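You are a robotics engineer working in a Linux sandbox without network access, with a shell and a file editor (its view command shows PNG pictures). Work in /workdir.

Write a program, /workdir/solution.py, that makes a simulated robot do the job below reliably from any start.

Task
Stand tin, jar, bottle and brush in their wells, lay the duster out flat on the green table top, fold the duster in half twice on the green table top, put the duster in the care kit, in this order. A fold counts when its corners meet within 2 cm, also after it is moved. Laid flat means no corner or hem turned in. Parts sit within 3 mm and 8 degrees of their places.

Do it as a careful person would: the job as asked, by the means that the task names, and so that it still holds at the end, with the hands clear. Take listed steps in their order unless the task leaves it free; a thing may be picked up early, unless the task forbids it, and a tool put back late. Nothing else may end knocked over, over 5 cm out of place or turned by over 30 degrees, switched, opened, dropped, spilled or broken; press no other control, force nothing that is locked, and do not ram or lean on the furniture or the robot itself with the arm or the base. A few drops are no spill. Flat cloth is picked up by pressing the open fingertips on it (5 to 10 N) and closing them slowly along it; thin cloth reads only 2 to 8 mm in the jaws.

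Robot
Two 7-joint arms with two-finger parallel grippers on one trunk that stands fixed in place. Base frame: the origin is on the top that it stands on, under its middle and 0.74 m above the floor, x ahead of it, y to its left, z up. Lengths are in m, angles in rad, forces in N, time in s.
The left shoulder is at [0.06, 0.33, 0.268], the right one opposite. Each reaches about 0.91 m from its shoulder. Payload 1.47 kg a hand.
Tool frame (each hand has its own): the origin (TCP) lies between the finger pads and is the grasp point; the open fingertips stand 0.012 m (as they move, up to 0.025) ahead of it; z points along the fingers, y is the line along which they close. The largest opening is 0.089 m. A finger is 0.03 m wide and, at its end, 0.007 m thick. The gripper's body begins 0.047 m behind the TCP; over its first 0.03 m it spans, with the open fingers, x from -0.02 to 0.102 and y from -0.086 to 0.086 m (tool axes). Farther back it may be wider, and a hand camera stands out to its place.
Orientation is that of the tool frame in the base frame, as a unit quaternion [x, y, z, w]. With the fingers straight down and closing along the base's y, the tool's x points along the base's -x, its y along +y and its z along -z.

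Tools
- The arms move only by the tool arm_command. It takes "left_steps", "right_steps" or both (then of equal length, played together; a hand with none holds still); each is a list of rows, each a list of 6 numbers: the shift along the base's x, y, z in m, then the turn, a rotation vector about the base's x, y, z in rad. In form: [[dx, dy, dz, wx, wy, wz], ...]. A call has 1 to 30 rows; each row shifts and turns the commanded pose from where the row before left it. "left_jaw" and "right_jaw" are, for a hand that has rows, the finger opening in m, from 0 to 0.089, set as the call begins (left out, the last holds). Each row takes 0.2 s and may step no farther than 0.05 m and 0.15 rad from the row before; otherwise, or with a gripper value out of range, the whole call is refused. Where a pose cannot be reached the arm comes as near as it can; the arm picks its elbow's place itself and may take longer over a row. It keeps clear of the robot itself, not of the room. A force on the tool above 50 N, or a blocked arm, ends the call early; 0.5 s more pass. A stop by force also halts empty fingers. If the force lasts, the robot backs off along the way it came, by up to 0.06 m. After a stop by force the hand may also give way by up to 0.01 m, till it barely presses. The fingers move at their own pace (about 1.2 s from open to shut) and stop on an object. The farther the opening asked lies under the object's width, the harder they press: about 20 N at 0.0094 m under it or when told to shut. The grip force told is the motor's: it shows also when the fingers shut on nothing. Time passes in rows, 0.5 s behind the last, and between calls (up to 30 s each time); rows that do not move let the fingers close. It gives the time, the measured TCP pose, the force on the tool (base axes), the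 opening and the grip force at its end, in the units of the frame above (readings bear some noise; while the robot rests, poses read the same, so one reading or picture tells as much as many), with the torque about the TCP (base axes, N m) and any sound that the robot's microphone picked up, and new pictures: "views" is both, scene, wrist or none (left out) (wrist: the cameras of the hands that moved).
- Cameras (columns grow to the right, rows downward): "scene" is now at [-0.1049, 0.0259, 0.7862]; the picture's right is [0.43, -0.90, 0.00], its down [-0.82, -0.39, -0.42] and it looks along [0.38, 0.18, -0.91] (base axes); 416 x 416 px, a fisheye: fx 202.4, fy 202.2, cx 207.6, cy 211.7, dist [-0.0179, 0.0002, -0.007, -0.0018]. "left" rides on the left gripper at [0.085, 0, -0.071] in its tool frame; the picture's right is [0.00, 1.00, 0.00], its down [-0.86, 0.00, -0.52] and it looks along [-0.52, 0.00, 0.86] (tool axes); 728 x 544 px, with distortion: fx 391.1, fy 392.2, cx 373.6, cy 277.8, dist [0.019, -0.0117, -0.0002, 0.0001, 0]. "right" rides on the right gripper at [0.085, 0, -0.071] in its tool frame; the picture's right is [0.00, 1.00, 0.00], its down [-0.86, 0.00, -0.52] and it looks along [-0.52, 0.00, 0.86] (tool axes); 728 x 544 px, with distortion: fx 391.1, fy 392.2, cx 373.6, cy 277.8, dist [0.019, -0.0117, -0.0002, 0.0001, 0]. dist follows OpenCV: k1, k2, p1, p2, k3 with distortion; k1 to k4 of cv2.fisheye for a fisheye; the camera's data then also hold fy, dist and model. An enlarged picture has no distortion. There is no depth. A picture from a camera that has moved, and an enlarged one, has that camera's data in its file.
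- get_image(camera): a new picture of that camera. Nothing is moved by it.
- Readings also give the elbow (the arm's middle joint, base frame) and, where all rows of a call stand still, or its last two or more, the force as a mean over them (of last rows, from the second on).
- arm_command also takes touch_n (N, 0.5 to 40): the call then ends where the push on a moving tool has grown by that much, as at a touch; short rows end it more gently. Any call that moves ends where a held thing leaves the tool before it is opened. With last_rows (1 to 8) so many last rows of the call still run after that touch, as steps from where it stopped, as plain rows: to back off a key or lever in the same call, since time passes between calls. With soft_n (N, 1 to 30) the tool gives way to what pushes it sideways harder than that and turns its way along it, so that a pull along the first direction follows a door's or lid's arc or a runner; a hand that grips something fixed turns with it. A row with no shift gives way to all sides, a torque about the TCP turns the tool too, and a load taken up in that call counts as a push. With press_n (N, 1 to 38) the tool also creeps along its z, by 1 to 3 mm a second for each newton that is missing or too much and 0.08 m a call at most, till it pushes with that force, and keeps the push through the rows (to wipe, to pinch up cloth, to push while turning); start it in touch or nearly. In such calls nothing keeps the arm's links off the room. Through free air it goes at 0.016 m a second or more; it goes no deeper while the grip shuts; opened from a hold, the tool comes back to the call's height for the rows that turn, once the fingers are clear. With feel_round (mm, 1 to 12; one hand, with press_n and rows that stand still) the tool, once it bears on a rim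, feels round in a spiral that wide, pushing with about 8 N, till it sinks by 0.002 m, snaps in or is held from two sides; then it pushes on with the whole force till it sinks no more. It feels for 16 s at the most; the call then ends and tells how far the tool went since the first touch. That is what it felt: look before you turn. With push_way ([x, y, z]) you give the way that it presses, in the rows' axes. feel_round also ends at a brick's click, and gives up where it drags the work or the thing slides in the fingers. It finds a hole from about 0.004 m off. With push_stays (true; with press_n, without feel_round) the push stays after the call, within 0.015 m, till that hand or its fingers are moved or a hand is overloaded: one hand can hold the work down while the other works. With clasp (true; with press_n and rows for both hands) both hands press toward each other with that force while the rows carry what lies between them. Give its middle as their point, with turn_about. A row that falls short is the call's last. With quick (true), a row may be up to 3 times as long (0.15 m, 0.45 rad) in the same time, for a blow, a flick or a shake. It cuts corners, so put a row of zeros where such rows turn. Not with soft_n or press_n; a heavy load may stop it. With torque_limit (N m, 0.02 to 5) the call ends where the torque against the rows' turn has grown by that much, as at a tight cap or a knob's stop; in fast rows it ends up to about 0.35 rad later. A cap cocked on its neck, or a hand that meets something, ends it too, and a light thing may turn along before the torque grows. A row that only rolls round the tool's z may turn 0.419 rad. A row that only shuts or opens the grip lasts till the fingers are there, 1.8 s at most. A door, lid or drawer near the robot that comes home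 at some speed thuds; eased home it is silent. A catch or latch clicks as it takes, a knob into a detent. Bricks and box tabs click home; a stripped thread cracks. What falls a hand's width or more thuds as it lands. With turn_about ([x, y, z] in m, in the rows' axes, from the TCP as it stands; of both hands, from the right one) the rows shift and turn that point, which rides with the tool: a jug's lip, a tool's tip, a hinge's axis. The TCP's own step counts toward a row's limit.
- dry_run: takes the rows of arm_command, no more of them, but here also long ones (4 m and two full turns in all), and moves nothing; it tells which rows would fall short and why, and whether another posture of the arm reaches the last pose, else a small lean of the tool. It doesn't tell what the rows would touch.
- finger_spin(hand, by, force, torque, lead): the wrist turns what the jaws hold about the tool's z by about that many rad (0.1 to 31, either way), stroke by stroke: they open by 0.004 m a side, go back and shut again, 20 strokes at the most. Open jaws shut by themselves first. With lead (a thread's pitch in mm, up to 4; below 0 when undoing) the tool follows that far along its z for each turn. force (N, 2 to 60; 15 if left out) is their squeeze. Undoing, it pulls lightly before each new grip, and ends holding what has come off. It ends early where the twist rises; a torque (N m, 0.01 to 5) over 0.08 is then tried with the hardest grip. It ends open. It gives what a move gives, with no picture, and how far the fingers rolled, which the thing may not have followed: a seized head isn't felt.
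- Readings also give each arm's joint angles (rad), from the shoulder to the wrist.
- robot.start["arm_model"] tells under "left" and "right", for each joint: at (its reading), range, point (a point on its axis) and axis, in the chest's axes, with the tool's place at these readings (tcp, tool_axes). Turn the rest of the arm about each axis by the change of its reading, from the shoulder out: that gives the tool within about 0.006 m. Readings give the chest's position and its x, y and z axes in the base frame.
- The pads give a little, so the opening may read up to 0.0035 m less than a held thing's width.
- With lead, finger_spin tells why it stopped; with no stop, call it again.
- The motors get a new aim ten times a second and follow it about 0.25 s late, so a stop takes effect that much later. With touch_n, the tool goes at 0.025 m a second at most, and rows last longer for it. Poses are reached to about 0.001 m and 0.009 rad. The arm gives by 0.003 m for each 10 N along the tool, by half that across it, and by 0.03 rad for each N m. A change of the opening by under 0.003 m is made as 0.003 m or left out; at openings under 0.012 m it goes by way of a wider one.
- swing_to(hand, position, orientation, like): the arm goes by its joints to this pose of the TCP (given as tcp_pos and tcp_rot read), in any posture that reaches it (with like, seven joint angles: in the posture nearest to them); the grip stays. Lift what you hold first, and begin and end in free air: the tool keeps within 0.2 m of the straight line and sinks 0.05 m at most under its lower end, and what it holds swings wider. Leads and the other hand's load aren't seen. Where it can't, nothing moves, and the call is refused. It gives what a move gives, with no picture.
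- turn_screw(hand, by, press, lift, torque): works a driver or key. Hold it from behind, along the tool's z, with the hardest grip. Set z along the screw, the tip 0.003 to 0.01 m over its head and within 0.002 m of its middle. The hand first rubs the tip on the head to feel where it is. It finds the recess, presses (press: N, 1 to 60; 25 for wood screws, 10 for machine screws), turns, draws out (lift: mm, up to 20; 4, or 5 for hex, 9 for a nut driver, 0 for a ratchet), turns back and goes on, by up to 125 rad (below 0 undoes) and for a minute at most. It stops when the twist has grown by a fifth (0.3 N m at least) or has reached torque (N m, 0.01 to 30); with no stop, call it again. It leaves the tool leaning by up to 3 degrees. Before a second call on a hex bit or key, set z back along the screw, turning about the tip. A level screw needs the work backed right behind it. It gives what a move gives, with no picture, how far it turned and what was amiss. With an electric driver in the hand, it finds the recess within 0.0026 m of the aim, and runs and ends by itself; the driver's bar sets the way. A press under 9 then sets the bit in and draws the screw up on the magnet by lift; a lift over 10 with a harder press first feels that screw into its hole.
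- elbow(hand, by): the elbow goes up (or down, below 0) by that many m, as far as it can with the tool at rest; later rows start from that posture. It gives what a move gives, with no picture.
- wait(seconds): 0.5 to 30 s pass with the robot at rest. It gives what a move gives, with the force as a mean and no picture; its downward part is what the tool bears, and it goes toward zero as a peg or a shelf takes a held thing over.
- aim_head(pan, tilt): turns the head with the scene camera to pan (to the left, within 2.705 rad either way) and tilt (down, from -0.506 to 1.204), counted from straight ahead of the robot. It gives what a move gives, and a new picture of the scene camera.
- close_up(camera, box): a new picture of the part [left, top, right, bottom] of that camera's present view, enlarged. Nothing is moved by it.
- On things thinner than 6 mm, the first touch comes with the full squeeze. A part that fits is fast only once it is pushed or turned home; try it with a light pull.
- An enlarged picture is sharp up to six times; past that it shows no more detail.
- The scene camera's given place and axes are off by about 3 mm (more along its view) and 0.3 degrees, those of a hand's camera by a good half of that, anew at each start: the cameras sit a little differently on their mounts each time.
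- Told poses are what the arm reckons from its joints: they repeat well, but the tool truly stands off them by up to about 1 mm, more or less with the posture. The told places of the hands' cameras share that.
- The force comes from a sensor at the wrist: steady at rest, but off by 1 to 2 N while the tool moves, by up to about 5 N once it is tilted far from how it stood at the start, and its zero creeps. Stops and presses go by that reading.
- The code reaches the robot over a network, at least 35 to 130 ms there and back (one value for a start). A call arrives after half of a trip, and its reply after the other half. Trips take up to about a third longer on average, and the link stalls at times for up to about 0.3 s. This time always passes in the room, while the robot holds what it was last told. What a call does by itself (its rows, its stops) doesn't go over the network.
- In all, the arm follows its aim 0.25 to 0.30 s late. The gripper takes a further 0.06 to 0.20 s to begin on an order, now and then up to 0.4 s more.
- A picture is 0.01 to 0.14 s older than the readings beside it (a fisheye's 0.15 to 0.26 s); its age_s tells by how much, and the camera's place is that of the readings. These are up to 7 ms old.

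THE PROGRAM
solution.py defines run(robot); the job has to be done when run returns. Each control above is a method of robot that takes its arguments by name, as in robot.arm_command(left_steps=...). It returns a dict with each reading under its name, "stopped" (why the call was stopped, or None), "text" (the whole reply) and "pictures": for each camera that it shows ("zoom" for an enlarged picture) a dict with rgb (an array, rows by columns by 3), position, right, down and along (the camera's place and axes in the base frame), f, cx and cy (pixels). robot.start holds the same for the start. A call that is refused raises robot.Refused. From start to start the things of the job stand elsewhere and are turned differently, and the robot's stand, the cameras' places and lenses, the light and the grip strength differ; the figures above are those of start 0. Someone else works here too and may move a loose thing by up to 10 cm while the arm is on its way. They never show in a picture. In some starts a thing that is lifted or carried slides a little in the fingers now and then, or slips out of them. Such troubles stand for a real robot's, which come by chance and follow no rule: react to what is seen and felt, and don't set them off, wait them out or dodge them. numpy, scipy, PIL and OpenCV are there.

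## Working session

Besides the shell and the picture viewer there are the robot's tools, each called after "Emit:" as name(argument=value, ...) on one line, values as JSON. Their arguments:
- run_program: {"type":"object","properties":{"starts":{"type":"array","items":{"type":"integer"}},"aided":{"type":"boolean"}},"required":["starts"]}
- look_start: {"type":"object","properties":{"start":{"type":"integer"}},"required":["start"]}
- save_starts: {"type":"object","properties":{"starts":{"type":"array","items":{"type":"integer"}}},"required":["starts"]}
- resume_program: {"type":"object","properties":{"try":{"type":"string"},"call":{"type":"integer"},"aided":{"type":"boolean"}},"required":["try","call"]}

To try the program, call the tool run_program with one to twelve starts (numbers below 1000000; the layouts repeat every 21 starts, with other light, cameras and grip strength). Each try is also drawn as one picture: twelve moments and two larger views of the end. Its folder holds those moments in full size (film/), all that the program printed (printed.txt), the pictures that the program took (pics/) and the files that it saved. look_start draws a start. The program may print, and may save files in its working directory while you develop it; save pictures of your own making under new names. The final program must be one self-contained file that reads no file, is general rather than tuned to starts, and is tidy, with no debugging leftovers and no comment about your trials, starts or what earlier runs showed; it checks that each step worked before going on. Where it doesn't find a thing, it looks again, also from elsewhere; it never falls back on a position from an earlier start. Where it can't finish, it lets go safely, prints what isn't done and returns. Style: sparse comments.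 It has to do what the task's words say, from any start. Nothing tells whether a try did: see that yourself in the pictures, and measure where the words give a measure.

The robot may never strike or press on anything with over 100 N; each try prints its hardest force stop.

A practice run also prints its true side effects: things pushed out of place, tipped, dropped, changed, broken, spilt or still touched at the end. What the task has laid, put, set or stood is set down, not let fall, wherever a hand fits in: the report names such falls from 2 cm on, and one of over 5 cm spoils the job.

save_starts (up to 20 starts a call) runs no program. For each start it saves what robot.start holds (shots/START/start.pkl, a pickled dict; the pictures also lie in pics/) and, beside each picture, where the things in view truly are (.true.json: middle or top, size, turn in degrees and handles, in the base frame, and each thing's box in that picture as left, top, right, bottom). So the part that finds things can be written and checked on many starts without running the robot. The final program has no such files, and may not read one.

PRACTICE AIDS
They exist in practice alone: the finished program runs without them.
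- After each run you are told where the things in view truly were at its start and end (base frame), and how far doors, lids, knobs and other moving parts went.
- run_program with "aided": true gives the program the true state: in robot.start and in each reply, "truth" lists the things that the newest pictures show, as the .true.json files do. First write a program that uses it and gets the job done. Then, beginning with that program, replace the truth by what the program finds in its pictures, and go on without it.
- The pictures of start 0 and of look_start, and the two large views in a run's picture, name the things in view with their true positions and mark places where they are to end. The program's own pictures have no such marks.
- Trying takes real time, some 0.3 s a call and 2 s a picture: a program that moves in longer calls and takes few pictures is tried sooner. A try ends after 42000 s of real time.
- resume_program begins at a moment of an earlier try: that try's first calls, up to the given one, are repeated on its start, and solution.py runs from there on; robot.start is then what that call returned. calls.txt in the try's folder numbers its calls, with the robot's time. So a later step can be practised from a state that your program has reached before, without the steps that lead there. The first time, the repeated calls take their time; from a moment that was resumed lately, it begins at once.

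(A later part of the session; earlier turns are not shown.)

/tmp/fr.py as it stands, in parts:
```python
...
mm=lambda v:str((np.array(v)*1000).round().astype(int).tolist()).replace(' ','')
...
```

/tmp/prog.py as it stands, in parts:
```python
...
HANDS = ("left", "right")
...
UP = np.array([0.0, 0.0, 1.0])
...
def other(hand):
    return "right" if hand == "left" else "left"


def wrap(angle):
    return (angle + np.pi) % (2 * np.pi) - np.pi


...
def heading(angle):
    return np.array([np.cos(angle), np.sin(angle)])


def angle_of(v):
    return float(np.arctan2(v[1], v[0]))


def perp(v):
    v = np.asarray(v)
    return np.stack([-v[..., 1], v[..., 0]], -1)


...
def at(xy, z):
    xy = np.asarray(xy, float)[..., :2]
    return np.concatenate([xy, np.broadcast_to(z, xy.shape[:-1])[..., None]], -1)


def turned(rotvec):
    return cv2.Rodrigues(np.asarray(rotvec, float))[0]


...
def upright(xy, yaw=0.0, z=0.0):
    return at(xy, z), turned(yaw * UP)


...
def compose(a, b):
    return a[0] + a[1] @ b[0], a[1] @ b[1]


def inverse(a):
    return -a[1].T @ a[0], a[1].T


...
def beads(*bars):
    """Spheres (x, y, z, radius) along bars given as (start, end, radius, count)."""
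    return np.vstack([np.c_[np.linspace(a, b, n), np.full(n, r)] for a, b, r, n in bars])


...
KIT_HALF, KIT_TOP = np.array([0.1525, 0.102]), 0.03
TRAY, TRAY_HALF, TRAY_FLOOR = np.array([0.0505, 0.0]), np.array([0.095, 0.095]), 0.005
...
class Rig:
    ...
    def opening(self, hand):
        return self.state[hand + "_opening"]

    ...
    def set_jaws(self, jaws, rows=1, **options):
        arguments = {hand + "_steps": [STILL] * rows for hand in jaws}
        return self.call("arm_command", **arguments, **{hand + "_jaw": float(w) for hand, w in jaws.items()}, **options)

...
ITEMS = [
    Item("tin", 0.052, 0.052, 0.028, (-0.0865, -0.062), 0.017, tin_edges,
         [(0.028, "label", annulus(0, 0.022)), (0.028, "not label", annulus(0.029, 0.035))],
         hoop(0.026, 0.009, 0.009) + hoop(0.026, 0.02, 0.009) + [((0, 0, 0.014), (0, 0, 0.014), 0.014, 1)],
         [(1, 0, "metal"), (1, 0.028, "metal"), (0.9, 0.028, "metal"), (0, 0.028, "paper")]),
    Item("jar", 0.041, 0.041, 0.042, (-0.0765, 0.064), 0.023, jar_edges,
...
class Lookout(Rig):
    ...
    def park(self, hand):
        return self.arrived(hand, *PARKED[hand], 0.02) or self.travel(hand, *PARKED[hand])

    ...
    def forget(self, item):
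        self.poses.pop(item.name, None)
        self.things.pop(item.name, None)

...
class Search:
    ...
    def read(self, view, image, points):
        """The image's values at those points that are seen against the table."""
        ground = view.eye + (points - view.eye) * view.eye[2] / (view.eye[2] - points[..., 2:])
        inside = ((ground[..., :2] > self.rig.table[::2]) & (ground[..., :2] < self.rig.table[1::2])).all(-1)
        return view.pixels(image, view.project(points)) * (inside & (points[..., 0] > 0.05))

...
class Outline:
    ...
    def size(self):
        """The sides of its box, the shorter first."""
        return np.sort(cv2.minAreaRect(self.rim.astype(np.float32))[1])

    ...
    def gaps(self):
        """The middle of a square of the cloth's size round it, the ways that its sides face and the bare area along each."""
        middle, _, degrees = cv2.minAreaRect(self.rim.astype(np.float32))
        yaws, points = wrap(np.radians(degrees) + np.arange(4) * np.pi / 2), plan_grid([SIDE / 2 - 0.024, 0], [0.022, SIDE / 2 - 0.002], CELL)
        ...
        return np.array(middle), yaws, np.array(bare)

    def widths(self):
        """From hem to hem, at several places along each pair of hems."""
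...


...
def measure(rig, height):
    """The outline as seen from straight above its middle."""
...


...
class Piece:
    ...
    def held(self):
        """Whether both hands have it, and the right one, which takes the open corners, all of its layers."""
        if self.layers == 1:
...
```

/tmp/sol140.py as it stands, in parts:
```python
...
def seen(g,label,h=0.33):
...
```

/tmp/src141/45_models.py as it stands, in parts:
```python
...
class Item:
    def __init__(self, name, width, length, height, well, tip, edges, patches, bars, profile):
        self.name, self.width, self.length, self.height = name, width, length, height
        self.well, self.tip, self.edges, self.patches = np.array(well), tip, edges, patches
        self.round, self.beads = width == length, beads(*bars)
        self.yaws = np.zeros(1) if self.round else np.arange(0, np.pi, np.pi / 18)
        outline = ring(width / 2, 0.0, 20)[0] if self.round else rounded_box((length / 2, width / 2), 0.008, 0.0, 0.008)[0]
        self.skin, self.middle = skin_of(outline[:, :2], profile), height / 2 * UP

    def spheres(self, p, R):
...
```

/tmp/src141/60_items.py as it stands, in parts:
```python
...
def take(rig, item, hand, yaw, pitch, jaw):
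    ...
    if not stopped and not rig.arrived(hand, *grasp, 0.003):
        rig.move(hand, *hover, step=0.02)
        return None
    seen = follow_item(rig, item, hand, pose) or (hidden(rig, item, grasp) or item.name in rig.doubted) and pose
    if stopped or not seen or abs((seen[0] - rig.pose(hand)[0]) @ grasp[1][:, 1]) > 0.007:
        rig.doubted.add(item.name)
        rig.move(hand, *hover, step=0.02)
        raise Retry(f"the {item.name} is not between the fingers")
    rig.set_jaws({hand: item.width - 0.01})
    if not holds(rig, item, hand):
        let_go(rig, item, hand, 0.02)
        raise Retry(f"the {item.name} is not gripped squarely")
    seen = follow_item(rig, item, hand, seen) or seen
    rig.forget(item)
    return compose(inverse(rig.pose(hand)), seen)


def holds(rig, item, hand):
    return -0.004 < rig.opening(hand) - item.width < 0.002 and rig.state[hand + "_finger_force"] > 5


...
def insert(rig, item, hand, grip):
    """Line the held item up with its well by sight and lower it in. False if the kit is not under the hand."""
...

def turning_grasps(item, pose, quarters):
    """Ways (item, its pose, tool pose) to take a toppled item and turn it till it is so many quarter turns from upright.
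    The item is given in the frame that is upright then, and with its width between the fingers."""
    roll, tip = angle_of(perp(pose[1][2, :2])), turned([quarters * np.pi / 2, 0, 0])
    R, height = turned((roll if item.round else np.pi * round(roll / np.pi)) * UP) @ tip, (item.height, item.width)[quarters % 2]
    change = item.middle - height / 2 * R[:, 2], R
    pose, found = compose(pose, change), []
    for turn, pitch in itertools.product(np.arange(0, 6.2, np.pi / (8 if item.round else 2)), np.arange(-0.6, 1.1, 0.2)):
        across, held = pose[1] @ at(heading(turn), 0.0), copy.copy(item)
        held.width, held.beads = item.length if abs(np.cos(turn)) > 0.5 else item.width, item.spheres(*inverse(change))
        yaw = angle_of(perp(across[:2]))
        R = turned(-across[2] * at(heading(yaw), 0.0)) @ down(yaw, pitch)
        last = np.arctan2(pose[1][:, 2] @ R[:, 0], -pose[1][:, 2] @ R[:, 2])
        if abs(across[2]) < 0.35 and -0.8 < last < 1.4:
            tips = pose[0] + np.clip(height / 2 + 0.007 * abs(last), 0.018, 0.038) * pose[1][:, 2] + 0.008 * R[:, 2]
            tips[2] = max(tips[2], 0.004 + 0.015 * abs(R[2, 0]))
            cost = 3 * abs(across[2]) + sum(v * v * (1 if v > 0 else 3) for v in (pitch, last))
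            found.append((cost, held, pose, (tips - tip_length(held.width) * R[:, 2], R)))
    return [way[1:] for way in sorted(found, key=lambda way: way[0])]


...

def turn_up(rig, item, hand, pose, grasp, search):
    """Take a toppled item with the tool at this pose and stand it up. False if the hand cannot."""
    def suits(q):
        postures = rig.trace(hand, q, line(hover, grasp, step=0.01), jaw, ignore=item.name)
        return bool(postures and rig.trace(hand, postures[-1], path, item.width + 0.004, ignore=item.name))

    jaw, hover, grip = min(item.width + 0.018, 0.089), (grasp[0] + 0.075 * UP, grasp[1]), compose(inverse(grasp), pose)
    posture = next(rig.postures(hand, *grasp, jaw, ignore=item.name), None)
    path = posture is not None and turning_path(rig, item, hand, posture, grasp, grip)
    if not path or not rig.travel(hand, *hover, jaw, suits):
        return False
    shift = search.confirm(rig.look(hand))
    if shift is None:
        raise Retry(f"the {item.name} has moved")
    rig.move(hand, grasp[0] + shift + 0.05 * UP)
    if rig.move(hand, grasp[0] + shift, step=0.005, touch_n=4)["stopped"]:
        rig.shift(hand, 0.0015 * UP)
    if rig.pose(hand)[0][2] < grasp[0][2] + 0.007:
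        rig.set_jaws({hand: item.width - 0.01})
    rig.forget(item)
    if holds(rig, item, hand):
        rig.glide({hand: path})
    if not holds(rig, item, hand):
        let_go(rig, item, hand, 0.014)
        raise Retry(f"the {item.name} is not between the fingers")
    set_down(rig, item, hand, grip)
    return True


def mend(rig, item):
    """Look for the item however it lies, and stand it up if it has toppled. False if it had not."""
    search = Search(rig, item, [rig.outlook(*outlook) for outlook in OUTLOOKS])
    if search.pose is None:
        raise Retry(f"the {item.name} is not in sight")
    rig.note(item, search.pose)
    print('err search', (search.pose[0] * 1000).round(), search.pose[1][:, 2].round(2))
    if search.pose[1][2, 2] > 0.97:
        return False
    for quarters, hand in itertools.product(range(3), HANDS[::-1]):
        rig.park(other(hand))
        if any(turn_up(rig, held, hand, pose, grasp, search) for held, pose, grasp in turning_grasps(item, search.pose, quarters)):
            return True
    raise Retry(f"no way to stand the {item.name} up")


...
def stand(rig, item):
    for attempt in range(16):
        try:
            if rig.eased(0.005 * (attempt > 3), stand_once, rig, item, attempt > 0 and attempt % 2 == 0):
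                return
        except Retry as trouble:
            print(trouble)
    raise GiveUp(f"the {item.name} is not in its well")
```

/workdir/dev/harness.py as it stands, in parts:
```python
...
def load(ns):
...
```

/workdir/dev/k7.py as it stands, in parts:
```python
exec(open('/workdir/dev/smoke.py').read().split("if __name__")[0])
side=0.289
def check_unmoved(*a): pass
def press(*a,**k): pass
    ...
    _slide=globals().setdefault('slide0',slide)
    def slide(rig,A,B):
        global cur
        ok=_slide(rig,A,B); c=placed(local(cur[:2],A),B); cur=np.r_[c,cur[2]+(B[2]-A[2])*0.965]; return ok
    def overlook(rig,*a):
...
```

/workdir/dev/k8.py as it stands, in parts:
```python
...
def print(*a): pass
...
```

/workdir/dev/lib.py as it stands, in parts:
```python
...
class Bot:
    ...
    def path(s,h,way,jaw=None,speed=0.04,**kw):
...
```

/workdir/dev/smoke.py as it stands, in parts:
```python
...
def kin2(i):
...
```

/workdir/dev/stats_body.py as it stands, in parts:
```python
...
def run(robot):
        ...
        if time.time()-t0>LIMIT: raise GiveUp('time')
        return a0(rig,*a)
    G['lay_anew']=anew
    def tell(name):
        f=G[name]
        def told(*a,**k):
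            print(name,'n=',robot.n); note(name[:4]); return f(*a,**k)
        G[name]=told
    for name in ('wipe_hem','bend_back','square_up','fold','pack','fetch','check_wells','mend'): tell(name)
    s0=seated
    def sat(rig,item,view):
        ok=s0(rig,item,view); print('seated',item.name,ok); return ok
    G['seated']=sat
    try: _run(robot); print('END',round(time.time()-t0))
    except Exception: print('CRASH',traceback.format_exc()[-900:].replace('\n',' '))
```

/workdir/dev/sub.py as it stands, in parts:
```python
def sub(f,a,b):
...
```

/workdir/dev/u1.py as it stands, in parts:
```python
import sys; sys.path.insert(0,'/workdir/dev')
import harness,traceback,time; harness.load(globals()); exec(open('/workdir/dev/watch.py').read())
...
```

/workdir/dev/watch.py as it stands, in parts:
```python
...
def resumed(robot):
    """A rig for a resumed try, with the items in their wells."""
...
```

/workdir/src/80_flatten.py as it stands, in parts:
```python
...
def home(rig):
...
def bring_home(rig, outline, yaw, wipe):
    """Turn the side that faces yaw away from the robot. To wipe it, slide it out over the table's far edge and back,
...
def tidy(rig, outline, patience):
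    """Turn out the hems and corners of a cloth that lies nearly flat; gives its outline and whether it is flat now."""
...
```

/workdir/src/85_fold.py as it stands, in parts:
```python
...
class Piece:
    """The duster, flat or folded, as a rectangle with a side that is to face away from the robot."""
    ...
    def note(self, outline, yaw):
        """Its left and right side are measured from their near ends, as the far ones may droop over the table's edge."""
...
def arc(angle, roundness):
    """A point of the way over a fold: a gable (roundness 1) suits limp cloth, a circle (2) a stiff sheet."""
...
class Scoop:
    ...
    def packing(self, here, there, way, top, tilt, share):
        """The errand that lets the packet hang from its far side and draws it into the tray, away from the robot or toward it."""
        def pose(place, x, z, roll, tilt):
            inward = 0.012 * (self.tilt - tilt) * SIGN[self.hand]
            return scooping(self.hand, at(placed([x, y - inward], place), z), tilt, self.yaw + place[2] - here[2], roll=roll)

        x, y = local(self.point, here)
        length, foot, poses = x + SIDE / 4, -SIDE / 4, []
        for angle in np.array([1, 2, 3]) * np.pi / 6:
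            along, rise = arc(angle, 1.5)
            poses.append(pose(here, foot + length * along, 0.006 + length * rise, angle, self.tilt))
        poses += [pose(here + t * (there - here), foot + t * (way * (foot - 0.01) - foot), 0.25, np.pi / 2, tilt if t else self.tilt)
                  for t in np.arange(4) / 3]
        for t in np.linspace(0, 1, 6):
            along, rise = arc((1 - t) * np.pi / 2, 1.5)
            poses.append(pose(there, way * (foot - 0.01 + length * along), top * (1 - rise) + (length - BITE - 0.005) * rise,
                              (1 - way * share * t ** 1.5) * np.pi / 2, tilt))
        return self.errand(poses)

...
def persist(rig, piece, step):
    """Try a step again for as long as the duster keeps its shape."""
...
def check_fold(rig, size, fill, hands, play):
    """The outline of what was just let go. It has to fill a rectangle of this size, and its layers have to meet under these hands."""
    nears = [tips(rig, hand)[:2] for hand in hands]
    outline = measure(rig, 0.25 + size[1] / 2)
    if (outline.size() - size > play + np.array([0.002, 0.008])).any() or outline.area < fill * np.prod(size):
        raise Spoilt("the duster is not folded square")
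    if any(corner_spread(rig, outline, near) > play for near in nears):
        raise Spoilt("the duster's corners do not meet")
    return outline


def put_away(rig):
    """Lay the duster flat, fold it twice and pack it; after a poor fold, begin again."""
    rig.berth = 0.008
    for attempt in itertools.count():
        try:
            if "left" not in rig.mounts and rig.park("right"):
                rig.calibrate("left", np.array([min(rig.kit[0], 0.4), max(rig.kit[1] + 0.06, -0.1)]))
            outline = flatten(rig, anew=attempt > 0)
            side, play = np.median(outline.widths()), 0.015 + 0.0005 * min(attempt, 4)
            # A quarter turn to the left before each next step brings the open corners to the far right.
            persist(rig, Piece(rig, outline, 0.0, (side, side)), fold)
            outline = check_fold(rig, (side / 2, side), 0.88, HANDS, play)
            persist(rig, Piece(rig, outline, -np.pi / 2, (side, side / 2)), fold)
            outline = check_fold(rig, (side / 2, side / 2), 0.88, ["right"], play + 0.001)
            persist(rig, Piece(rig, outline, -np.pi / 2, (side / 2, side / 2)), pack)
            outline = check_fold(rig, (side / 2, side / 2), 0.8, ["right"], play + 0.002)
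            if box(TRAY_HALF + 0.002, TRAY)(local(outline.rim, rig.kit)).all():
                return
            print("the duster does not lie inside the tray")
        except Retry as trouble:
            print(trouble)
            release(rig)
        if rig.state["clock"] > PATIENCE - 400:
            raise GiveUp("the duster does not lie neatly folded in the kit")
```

```bash
cd /workdir && cat dev/u1.py; cat > /tmp/e6.py <<'EOF'
import sys; sys.path.insert(0,'/workdir/dev')
from sub import *
sub('src/45_models.py','self.round, self.beads = width == length, beads(*bars)','self.round, self.narrowest, self.beads = width == length, width, beads(*bars)')
sub('src/60_items.py','return -0.004 < rig.opening(hand) - item.width < 0.002 and','return item.narrowest - 0.004 < rig.opening(hand) < item.width + 0.002 and')
sub('src/60_items.py','def turning_grasps(item, pose, quarters):','def turning_grasps(rig, item, pose, quarters):')
sub('src/60_items.py','''        held.width, held.beads = item.length if abs(np.cos(turn)) > 0.5 else item.width, item.spheres(*inverse(change))
        yaw = angle_of(perp(across[:2]))
''','''        held.width = item.width if item.round and quarters != 1 else np.abs(heading(turn)) @ sides
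        held.narrowest, held.beads = sides[np.abs(heading(turn)).argmax()], item.spheres(*inverse(change))
        yaw = angle_of(perp(across[:2]))
''')
sub('src/60_items.py','    pose, found = compose(pose, change), []\n','    pose, sides, found = compose(pose, change), (item.length, item.width + item.height - height), []\n')
sub('src/60_items.py','if abs(across[2]) < 0.35 and -0.8 < last < 1.4:','if abs(across[2]) < 0.35 and -0.8 < last < 1.4 and held.width < 0.08:')
sub('src/60_items.py','''            cost = 3 * abs(across[2]) + sum(v * v * (1 if v > 0 else 3) for v in (pitch, last))
            found.append((cost, held,''','''            cost = 3 * abs(across[2]) + sum(v * v * (1 if v > 0 else 3) for v in (pitch, last)) + 50 * (held.width - held.narrowest)
            found.append((cost + rig.chance.uniform(0, 0.2), held,''')
sub('src/60_items.py','def turn_up(rig, item, hand, pose, grasp, search):','def turn_up(rig, hand, search, spare, item, pose, grasp):')
sub('src/60_items.py','min(item.width + 0.018, 0.089), (grasp[0]','min(item.width + spare, 0.089), (grasp[0]')
sub('src/60_items.py','''        rig.set_jaws({hand: item.width - 0.01})
    rig.forget(item)''','''        rig.set_jaws({hand: item.narrowest - 0.01})
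    rig.forget(item)''')
sub('src/60_items.py','''    for quarters, hand in itertools.product(range(3), HANDS[::-1]):
        rig.park(other(hand))
        if any(turn_up(rig, held, hand, pose, grasp, search) for held, pose, grasp in turning_grasps(item, search.pose, quarters)):''','''    for spare, quarters, hand in itertools.product((0.018, 0.006), range(3), HANDS[::-1]):
        rig.park(other(hand))
        if any(turn_up(rig, hand, search, spare, *way) for way in turning_grasps(rig, item, search.pose, quarters)):''')
sub('src/60_items.py','0.005 * (attempt > 3)','0.005 * (attempt > 1)')
EOF
python /tmp/e6.py
```

```text
import sys; sys.path.insert(0,'/workdir/dev')
import harness,traceback,time; harness.load(globals()); exec(open('/workdir/dev/watch.py').read())
class S:
    def confirm(s,v): return np.zeros(3)
def tell(g,item,label):
    t=[t for t in g.robot.truth if item.name in t['name'] and 'centre' in t]; print(label,item.name,'n',g.robot.n,t and (t[0]['centre'],t[0].get('tilt')))
def topple(g,item,P,qu):
    for roll in (0,np.pi,1.57,-1.57)[:4 if item.round else 2]:
        Q=compose(P,upright([0,0],roll)); Q=Q[0],Q[1]@turned([-0.001,0,0])
        for held,pose,grasp in turning_grasps(item,Q,qu):
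            if abs(grasp[1][:,1]@pose[1][:,0])>0.99 and turn_up(g,held,'right',pose,grasp,S()): return True
def run(robot):
    robot,g=start(robot); g.find_table(); n=int(os.getcwd().split('start')[-1]); item=ITEMS[n%4]; mode=n//4%3
    try:
        g.survey([item]); g.calibrate('right',placed(INSERT/2,g.kit)); g.survey([item])
        if mode<2:
            print('toppled',topple(g,item,g.poses[item.name],1))
            if mode==1:
                s=Search(g,item,[g.outlook(*o) for o in OUTLOOKS[:4]]); g.note(item,s.pose); print('toppled',topple(g,item,s.pose,2))
        else:
            hand,pitch,grip=pick(g,item); spot=placed([0.03,0.09*np.sign(local(np.zeros(2),g.kit)[1])],g.kit); tool=inverse(grip)
            carry(g,item,hand,grip,[compose(upright(spot,y-angle_of(perp(tool[1][:2,1])),0.031),tool) for y in (0.3,0,-0.5)])
            g.set_jaws({hand:0.089}); g.shift(hand,0.09*UP)
        g.outlook(*OUTLOOKS[0]); tell(g,item,'before')
        stand(g,item); tell(g,item,'after')
    except GiveUp as e: print('GIVEUP',e)
    except Exception: print('CRASH',traceback.format_exc()[-900:].replace('\n',' '))
```

```bash
cd /workdir && python - <<'EOF'
import sys; sys.path.insert(0,'/workdir/dev')
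from sub import *
sub('dev/k7.py','def slide(rig,A,B):','def slide(rig,leg):')
sub('dev/k7.py','ok=_slide(rig,A,B);','A,B=np.array(leg); ok=_slide(rig,leg); print("s"+str(len(A)-2)+"!"*(not ok),end=" ");')
sub('dev/stats_body.py',"'wipe_hem'","'bring_home'")
sub('src/85_fold.py','''            along, rise = arc((1 - t) * np.pi / 2, 1.5)''','''            along, rise = arc((1 - t) * np.pi / 2, 1.3)''')
sub('src/85_fold.py','t ** 1.5','t ** 1.25')
EOF
cat > dev/u2.py <<'EOF'
exec(open('/workdir/dev/smoke.py').read().split("if __name__")[0])
class Found(Exception): pass
class S:
    def confirm(s,v): raise Found()
rng=np.random.default_rng(int(sys.argv[1]))
for n in range(int(sys.argv[2])):
    i=rng.integers(21); k=n%4; item=ITEMS[k]; g=kin2(i); g.berth=0; g.leeway=0.005
    for it in ITEMS[k:]: g.forget(it)
    yaw=rng.integers(4)*np.pi/2+rng.normal(0,0.1); R=turned(yaw*UP)@turned([np.pi/2,0,0]); ext=np.abs(R@[item.length/2,item.width/2,0])[:2]*0+np.abs(R[:2,0])*item.length/2+np.abs(R[:2,2])*item.height/2
    inside=rng.random()<0.5; ax=rng.integers(2); sg=rng.choice([-1,1])
    if inside: c=rng.uniform(-1,1,2)*(TRAY_HALF-ext); c[ax]=sg*(TRAY_HALF-ext)[ax]; c+=TRAY
    else: c=rng.uniform(-1,1,2)*KIT_HALF; c[ax]=sg*(KIT_HALF+ext)[ax]
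    pose=compose(upright(g.kit,g.kit[2]),(at(c,item.width/2+TRAY_FLOOR*inside)-R@item.middle,R)); g.note(item,pose); t=time.time(); r='none'
    try:
        for spare, quarters, hand in itertools.product((0.018, 0.006), range(3), HANDS[::-1]):
            g.park(other(hand))
            for way in turning_grasps(g,item,pose,quarters): turn_up(g,hand,S(),spare,*way)
    except Found: r=(spare,quarters,hand,round(way[0].width,3))
    print(i,item.name,'in' if inside else 'out',c.round(3),'axis along wall' if abs(R[ax,2])<0.5 else 'foot to wall' if R[ax,2]*sg*(1 if inside else -1)<0 else 'top to wall',r,round(time.time()-t),flush=True)
EOF
(python dev/k7.py 0 8 19 7 & timeout 280 python dev/u2.py 0 32; wait)
```

```text
17 tin in [-0.018  0.067] axis along wall (0.018, 0, 'right', 0.052) 0
10 jar out [0.096 0.125] foot to wall (0.018, 0, 'right', 0.041) 5
8 bottle out [ 0.111 -0.12 ] axis along wall (0.018, 1, 'right', np.float64(0.064)) 1
1 brush in [-0.023  0.016] foot to wall (0.018, 0, 'right', np.float64(0.075)) 1
5 tin out [0.057 0.116] foot to wall (0.018, 0, 'right', 0.052) 3
17 jar in [0.054 0.074] top to wall (0.018, 1, 'right', np.float64(0.041)) 1
8 bottle out [ 0.022 -0.12 ] axis along wall (0.018, 1, 'right', np.float64(0.064)) 1
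s2 0 F1 s1 s1 0 the duster's corners are not between the fingers 65 4 13
15 brush in [0.107 0.018] axis along wall (0.018, 1, 'right', np.float64(0.036)) 1
1 tin out [-0.18 -0.09] axis along wall (0.018, 1, 'right', np.float64(0.028)) 1
14 jar in [0.011 0.074] axis along wall (0.018, 0, 'right', 0.041) 0
11 bottle in [0.03  0.073] axis along wall (0.018, 1, 'right', np.float64(0.064)) 1
18 brush in [ 0.065 -0.072] top to wall (0.018, 1, 'right', np.float64(0.075)) 1
8 tin in [-0.029  0.068] foot to wall (0.018, 1, 'right', np.float64(0.057)) 1
12 jar out [-0.175  0.058] foot to wall (0.018, 0, 'right', 0.041) 6
1 bottle out [-0.117  0.123] axis along wall none 6
20 brush in [0.121 0.05 ] foot to wall none 5
7 tin out [ 0.18  -0.055] axis along wall (0.018, 1, 'right', np.float64(0.028)) 1
18 jar in [0.123 0.063] foot to wall (0.018, 1, 'right', np.float64(0.054)) 2
14 bottle out [ 0.067 -0.145] foot to wall (0.018, 0, 'right', 0.034) 2
s2 8 F1 s1 s1 8 the duster's corners are not between the fingers 62 7 28
1 brush out [-0.171 -0.088] foot to wall (0.018, 1, 'right', np.float64(0.075)) 5
13 tin out [ 0.169 -0.053] foot to wall (0.018, 0, 'right', 0.052) 1
4 jar in [ 0.063 -0.073] axis along wall (0.018, 1, 'right', np.float64(0.042)) 1
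16 bottle in [-0.001  0.019] top to wall (0.018, 0, 'right', 0.034) 1
14 brush out [ 0.176 -0.072] top to wall (0.018, 1, 'right', np.float64(0.075)) 1
17 tin in [0.037 0.068] axis along wall (0.018, 0, 'right', 0.052) 1
2 jar in [0.123 0.029] axis along wall (0.018, 1, 'right', np.float64(0.042)) 1
13 bottle out [-0.195 -0.014] foot to wall (0.018, 1, 'right', np.float64(0.034)) 1
s2 19 F1 s1 s1 19 the duster's corners are not between the fingers 63 6 31
6 brush out [-0.172  0.074] top to wall none 28
13 tin in [0.021 0.069] axis along wall (0.018, 0, 'right', 0.052) 1
5 jar out [0.13  0.124] axis along wall (0.018, 1, 'right', np.float64(0.042)) 1
13 bottle in [ 0.101 -0.047] foot to wall (0.018, 0, 'right', 0.034) 1
14 brush out [-0.093  0.14 ] axis along wall (0.018, 1, 'right', np.float64(0.036)) 2
s2 7 F1 s1 s1 7 the duster's corners are not between the fingers 62 4 18
```

```bash
cd /workdir && cat > /tmp/e7.py <<'EOF'
import sys; sys.path.insert(0,'/workdir/dev')
from sub import *
sub('dev/k7.py','side=0.289\n','side=0.289; Piece.held=lambda s:True\n')
sub('src/85_fold.py','(outline.size() - size > play + np.array([0.002, 0.008])).any()','(outline.size() - size > [0.017, 0.023]).any()')
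sub('src/85_fold.py','side, play = np.median(outline.widths()), 0.015 + 0.0005 * min(attempt, 4)','side, mercy = np.median(outline.widths()), 0.0005 * min(attempt, 3)')
sub('src/85_fold.py','0.88, HANDS, play)','0.88, HANDS, 0.012 + 2 * mercy)')
sub('src/85_fold.py','["right"], play + 0.001)','["right"], 0.015 + mercy)')
sub('src/85_fold.py','0.8, ["right"], play + 0.002)','0.845, ["right"], 0.0175)')
EOF
python /tmp/e7.py; cat dev/build.py; grep -E "^## look|^## wipe|^## square" runs/141_start207/trace.txt | head -8; grep -n "" runs/141_start207/calls.txt | sed -n 274,278p | cut -c1-120
cat > dev/w_body.py <<'EOF'
import traceback
def run(robot):
    robot,g=resumed(robot); t0=time.time()
    try:
        o=overlook(g); o,flat=tidy(g,o,0); print('TIDY',flat,robot.n,round(time.time()-t0))
        for way,wipe in ((1.57,True),(3.14,True),(-1.57,True),(1.57,False),(3.14,False)):
            yaws=o.gaps()[1]; yaw=yaws[np.abs(wrap(yaws-way)).argmin()]; note('wipe'); ok=bring_home(g,o,yaw,wipe); o=measure(g,0.46); print('TURN',ok,round(yaw,2),o.gaps()[1].round(2),mm(o.centre-home(g)),robot.n,round(time.time()-t0))
        side=np.median(o.widths()); persist(g,Piece(g,o,0.0,(side,side)),fold); seen(g,'strip',0.4)
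    except Exception: print('CRASH',traceback.format_exc()[-900:].replace('\n',' '))
EOF
python dev/build.py dev/w_body.py
```

```text
"""build.py [body.py]: writes a self-contained solution.py; with a body, wrapped in the logging of dev/."""
import sys,re; sys.path.insert(0,'/workdir/dev')
import harness
s=harness.source()
if len(sys.argv)>1:
    h=open('/workdir/dev/harness.py').read(); w=open('/workdir/dev/watch.py').read()
    spy=h[h.index('class Spy'):h.index('def rec(')]+h[h.index('def quiet'):]
    spy=re.sub(r"        if 'arm_model' not in s.start:\n.*\n","",spy)
    w=w[:w.index('def start(')].replace('harness.','')+w[w.index('def corners('):w.index('def true_pair')]+w[w.index('def mm('):]
    s+='\n\nimport os, pickle, time\nnp.set_printoptions(precision=4, suppress=True, linewidth=170)\n'+spy+w+open(sys.argv[1]).read()
open('/workdir/solution.py','w').write(s); compile(s,'solution.py','exec')
## look n=152 area 0.191 sides [ 84 234   7 251] 0.2 
## look n=173 area 0.253 sides [ 25 286  76 259] 0.24 
## look n=194 area 0.375 sides [ 81 257  67 298] 0.37 
## square_up n= 194
## look n=208 area 0.389 sides [ 77 304  70 258] 0.38 
## look n=233 area 0.362 sides [298  55 315  85] 0.36 
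## look n=275 area 0.925 sides [296 297 219 248] 0.89 (array([28., 10., -0.,  3.]), array([279., 232.]), array([299., 292.]))
## wipe_hem n= 275
274:274 533.5 s arm_command
275:275 533.6 s get_image
276:276 537.9 s swing_to
277:277 539.3 s arm_command
278:278 540.7 s arm_command
```

```bash
cd /workdir && (echo "import sys; sys.path.insert(0,'/workdir/dev')
import harness,time; harness.load(globals()); exec(open('/workdir/dev/watch.py').read())"; cat dev/w_body.py) > solution.py; python dev/k7.py 0 19
```

```text
s2 0 F1 s1 s1 F2 s1 packed 99 5 24
s2 19 F1 s1 s1 F2 s1 packed 97 10 45
```

Emit:
resume_program(try="141_start207", call=275, aided=true)

```text
start 207: the program ran to its end; ended at 1169 s after 277 calls; force stops 0; side effects: none; picture: runs/142_start207/film.png
truly, at the start (base frame, m): care kit middle [0.469, -0.193, 0.015], turned 93.0 degrees; horsehair brush middle [0.145, -0.204, 0.018], turned 128.0 degrees; balm tin middle [0.3, 0.002, 0.014], turned -175.0 degrees; wax jar middle [0.29, -0.12, 0.021], turned 0.0 degrees; lotion bottle middle [0.232, -0.288, 0.042], turned 171.0 degrees; duster middle [0.361, 0.215, 0.019], its own corners [[0.406, 0.109, 0.001], [0.37, 0.203, 0.001], [0.263, 0.298, 0.001], [0.387, 0.195, 0.035]], 20% lying open; green table top top [0.25, 0.012, 0.0], turned 0.0 degrees; care kit top [0.466, -0.142, 0.005], turned 93.0 degrees
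truly, at the end (base frame, m): care kit middle [0.469, -0.193, 0.015], turned 93.0 degrees; horsehair brush middle [0.472, -0.291, 0.03], turned -177.0 degrees; balm tin middle [0.535, -0.276, 0.026], turned 154.0 degrees; wax jar middle [0.408, -0.272, 0.033], turned -40.0 degrees; lotion bottle middle [0.408, -0.318, 0.054], turned 53.0 degrees; duster middle [0.391, 0.143, 0.002], its own corners [[0.315, 0.288, 0.003], [0.325, 0.0, 0.001], [0.323, -0.004, 0.005], [0.337, 0.279, 0.002]], 50% lying open; green table top top [0.25, 0.012, 0.0], turned 0.0 degrees; care kit top [0.466, -0.142, 0.005], turned 93.0 degrees
```

```bash
cd /workdir; grep -E "^## " runs/142_start207/trace.txt | cut -c1-190; cat dev/fl7.py; python dev/fl7.py 142
```

```text
## look n=2 area 0.925 sides [297 296 218 247] 0.89 (array([27.,  9., -3.,  4.]), array([278., 231.]), array([298., 293.]))
## look n=31 area 1.014 sides [248 296 286 286] 0.97 (array([ 4., 25.,  4.,  6.]), array([281., 277.]), array([296., 293.]))
## look n=59 area 1.015 sides [284 248 292 289] 0.96 (array([ 7.,  4., 28.,  3.]), array([278., 279.]), array([295., 293.]))
## look n=71 area 1.026 sides [285 259 292 288] 0.97 (array([ 7.,  4., 25.,  4.]), array([284., 279.]), array([295., 295.]))
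## look n=81 area 1.033 sides [286 289 279 286] 1.0 (array([ 6.,  3., 11.,  3.]), array([291., 291.]), array([295., 295.]))
## look n=108 area 1.016 sides [287 278 287 282] 0.97 (array([ 5., 13.,  3.,  7.]), array([289., 286.]), array([294., 294.]))
## TIDY True 108 359
## look n=137 area 1.040 sides [289 289 290 277] 1.0 (array([ 3.,  6.,  4., 12.]), array([294., 291.]), array([298., 296.]))
## TURN True 1.62 [ 1.56  3.13 -1.58 -0.01] [0,-2] 137 458
## look n=172 area 1.040 sides [289 291 281 288] 1.0 (array([ 5.,  2., 11.,  3.]), array([291., 294.]), array([296., 298.]))
## TURN True 3.13 [ 0.    1.57 -3.14 -1.57] [1,-5] 172 586
## look n=199 area 1.035 sides [288 288 292 277] 1.0 (array([ 4.,  6.,  2., 11.]), array([291., 293.]), array([294., 296.]))
## TURN True -1.57 [ 0.    1.57 -3.14 -1.57] [-12,-3] 199 680
## look n=216 area 1.034 sides [289 291 277 286] 1.0 (array([ 6.,  4., 13.,  3.]), array([291., 291.]), array([296., 296.]))
## TURN True 1.57 [ 0.    1.57 -3.14 -1.57] [1,-2] 216 725
## look n=239 area 1.030 sides [284 288 291 278] 0.99 (array([ 3.,  6.,  4., 10.]), array([292., 290.]), array([295., 298.]))
## TURN True -3.14 [ 1.55  3.12 -1.59 -0.02] [-1,-4] 239 805
## look n=250 area 1.016 sides [288 276 281 292] 0.98 (array([-1.,  5.,  5.,  9.]), array([284., 292.]), array([294., 295.]))
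## look n=277 area 0.527 sides [145 292 143 298] 0.5 
## strip[150,302] 03:24/24[-22,9,1] 12:4/6[2,4,-4] top 0.015
exec(open('/workdir/dev/fl3.py').read().replace("if __name__=='__main__':","if 0:"))
T=[]
for a in sys.argv[1:]:
    n,lo,hi=a.split(':'); d=glob.glob(f'/workdir/runs/1[4-9]*_start{n}')[-1]
    T+=[tile(d,e,0,320) for e in pickle.load(open(d+'/log.pkl','rb')) if int(lo)<=e['n']<=int(hi)]
T=T[:24]; T+=[T[0]*0]*(-len(T)%6)
cv2.imwrite('/workdir/viz/m.png',np.vstack([np.hstack(T[i:i+6]) for i in range(0,len(T),6)]))Traceback (most recent call last):
  File "/workdir/dev/fl7.py", line 4, in <module>
    n,lo,hi=a.split(':'); d=glob.glob(f'/workdir/runs/1[4-9]*_start{n}')[-1]
    ^^^^^^^
ValueError: not enough values to unpack (expected 3, got 1)
```

```bash
cd /workdir && python dev/fl7.py 207:0:300; python - <<'EOF'
import pickle,numpy as np
for e in pickle.load(open('/workdir/runs/142_start207/log.pkl','rb')): print(e['n'],(np.array(e['truth']['own_corners'])*1000).round().astype(int).tolist())
EOF
```

```text
2 [[263, -11, 7], [546, 52, 1], [564, 271, 1], [307, 242, 9]]
31 [[573, -8, 5], [569, 280, 1], [280, 289, 1], [320, 35, 9]]
59 [[575, 287, 4], [284, 286, 1], [274, -2, 1], [530, 37, 10]]
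71 [[576, 288, 4], [286, 282, 1], [279, -7, 1], [542, 24, 13]]
81 [[581, 283, 4], [291, 278, 1], [283, -10, 1], [559, 8, 15]]
108 [[294, -14, 4], [583, 10, 1], [574, 296, 1], [302, 261, 15]]
137 [[285, 293, 4], [287, 2, 1], [580, -5, 1], [562, 271, 14]]
172 [[583, -9, 4], [578, 281, 1], [285, 288, 1], [305, 10, 15]]
199 [[571, 289, 4], [280, 286, 1], [271, -5, 1], [552, 12, 14]]
216 [[583, -5, 4], [579, 284, 1], [286, 292, 1], [306, 11, 13]]
239 [[288, 293, 4], [283, 6, 1], [575, -14, 1], [563, 269, 14]]
250 [[323, 288, 4], [325, 0, 1], [614, -12, -9], [605, 270, 9]]
277 [[315, 288, 3], [325, 0, 1], [323, -4, 5], [337, 279, 2]]
```

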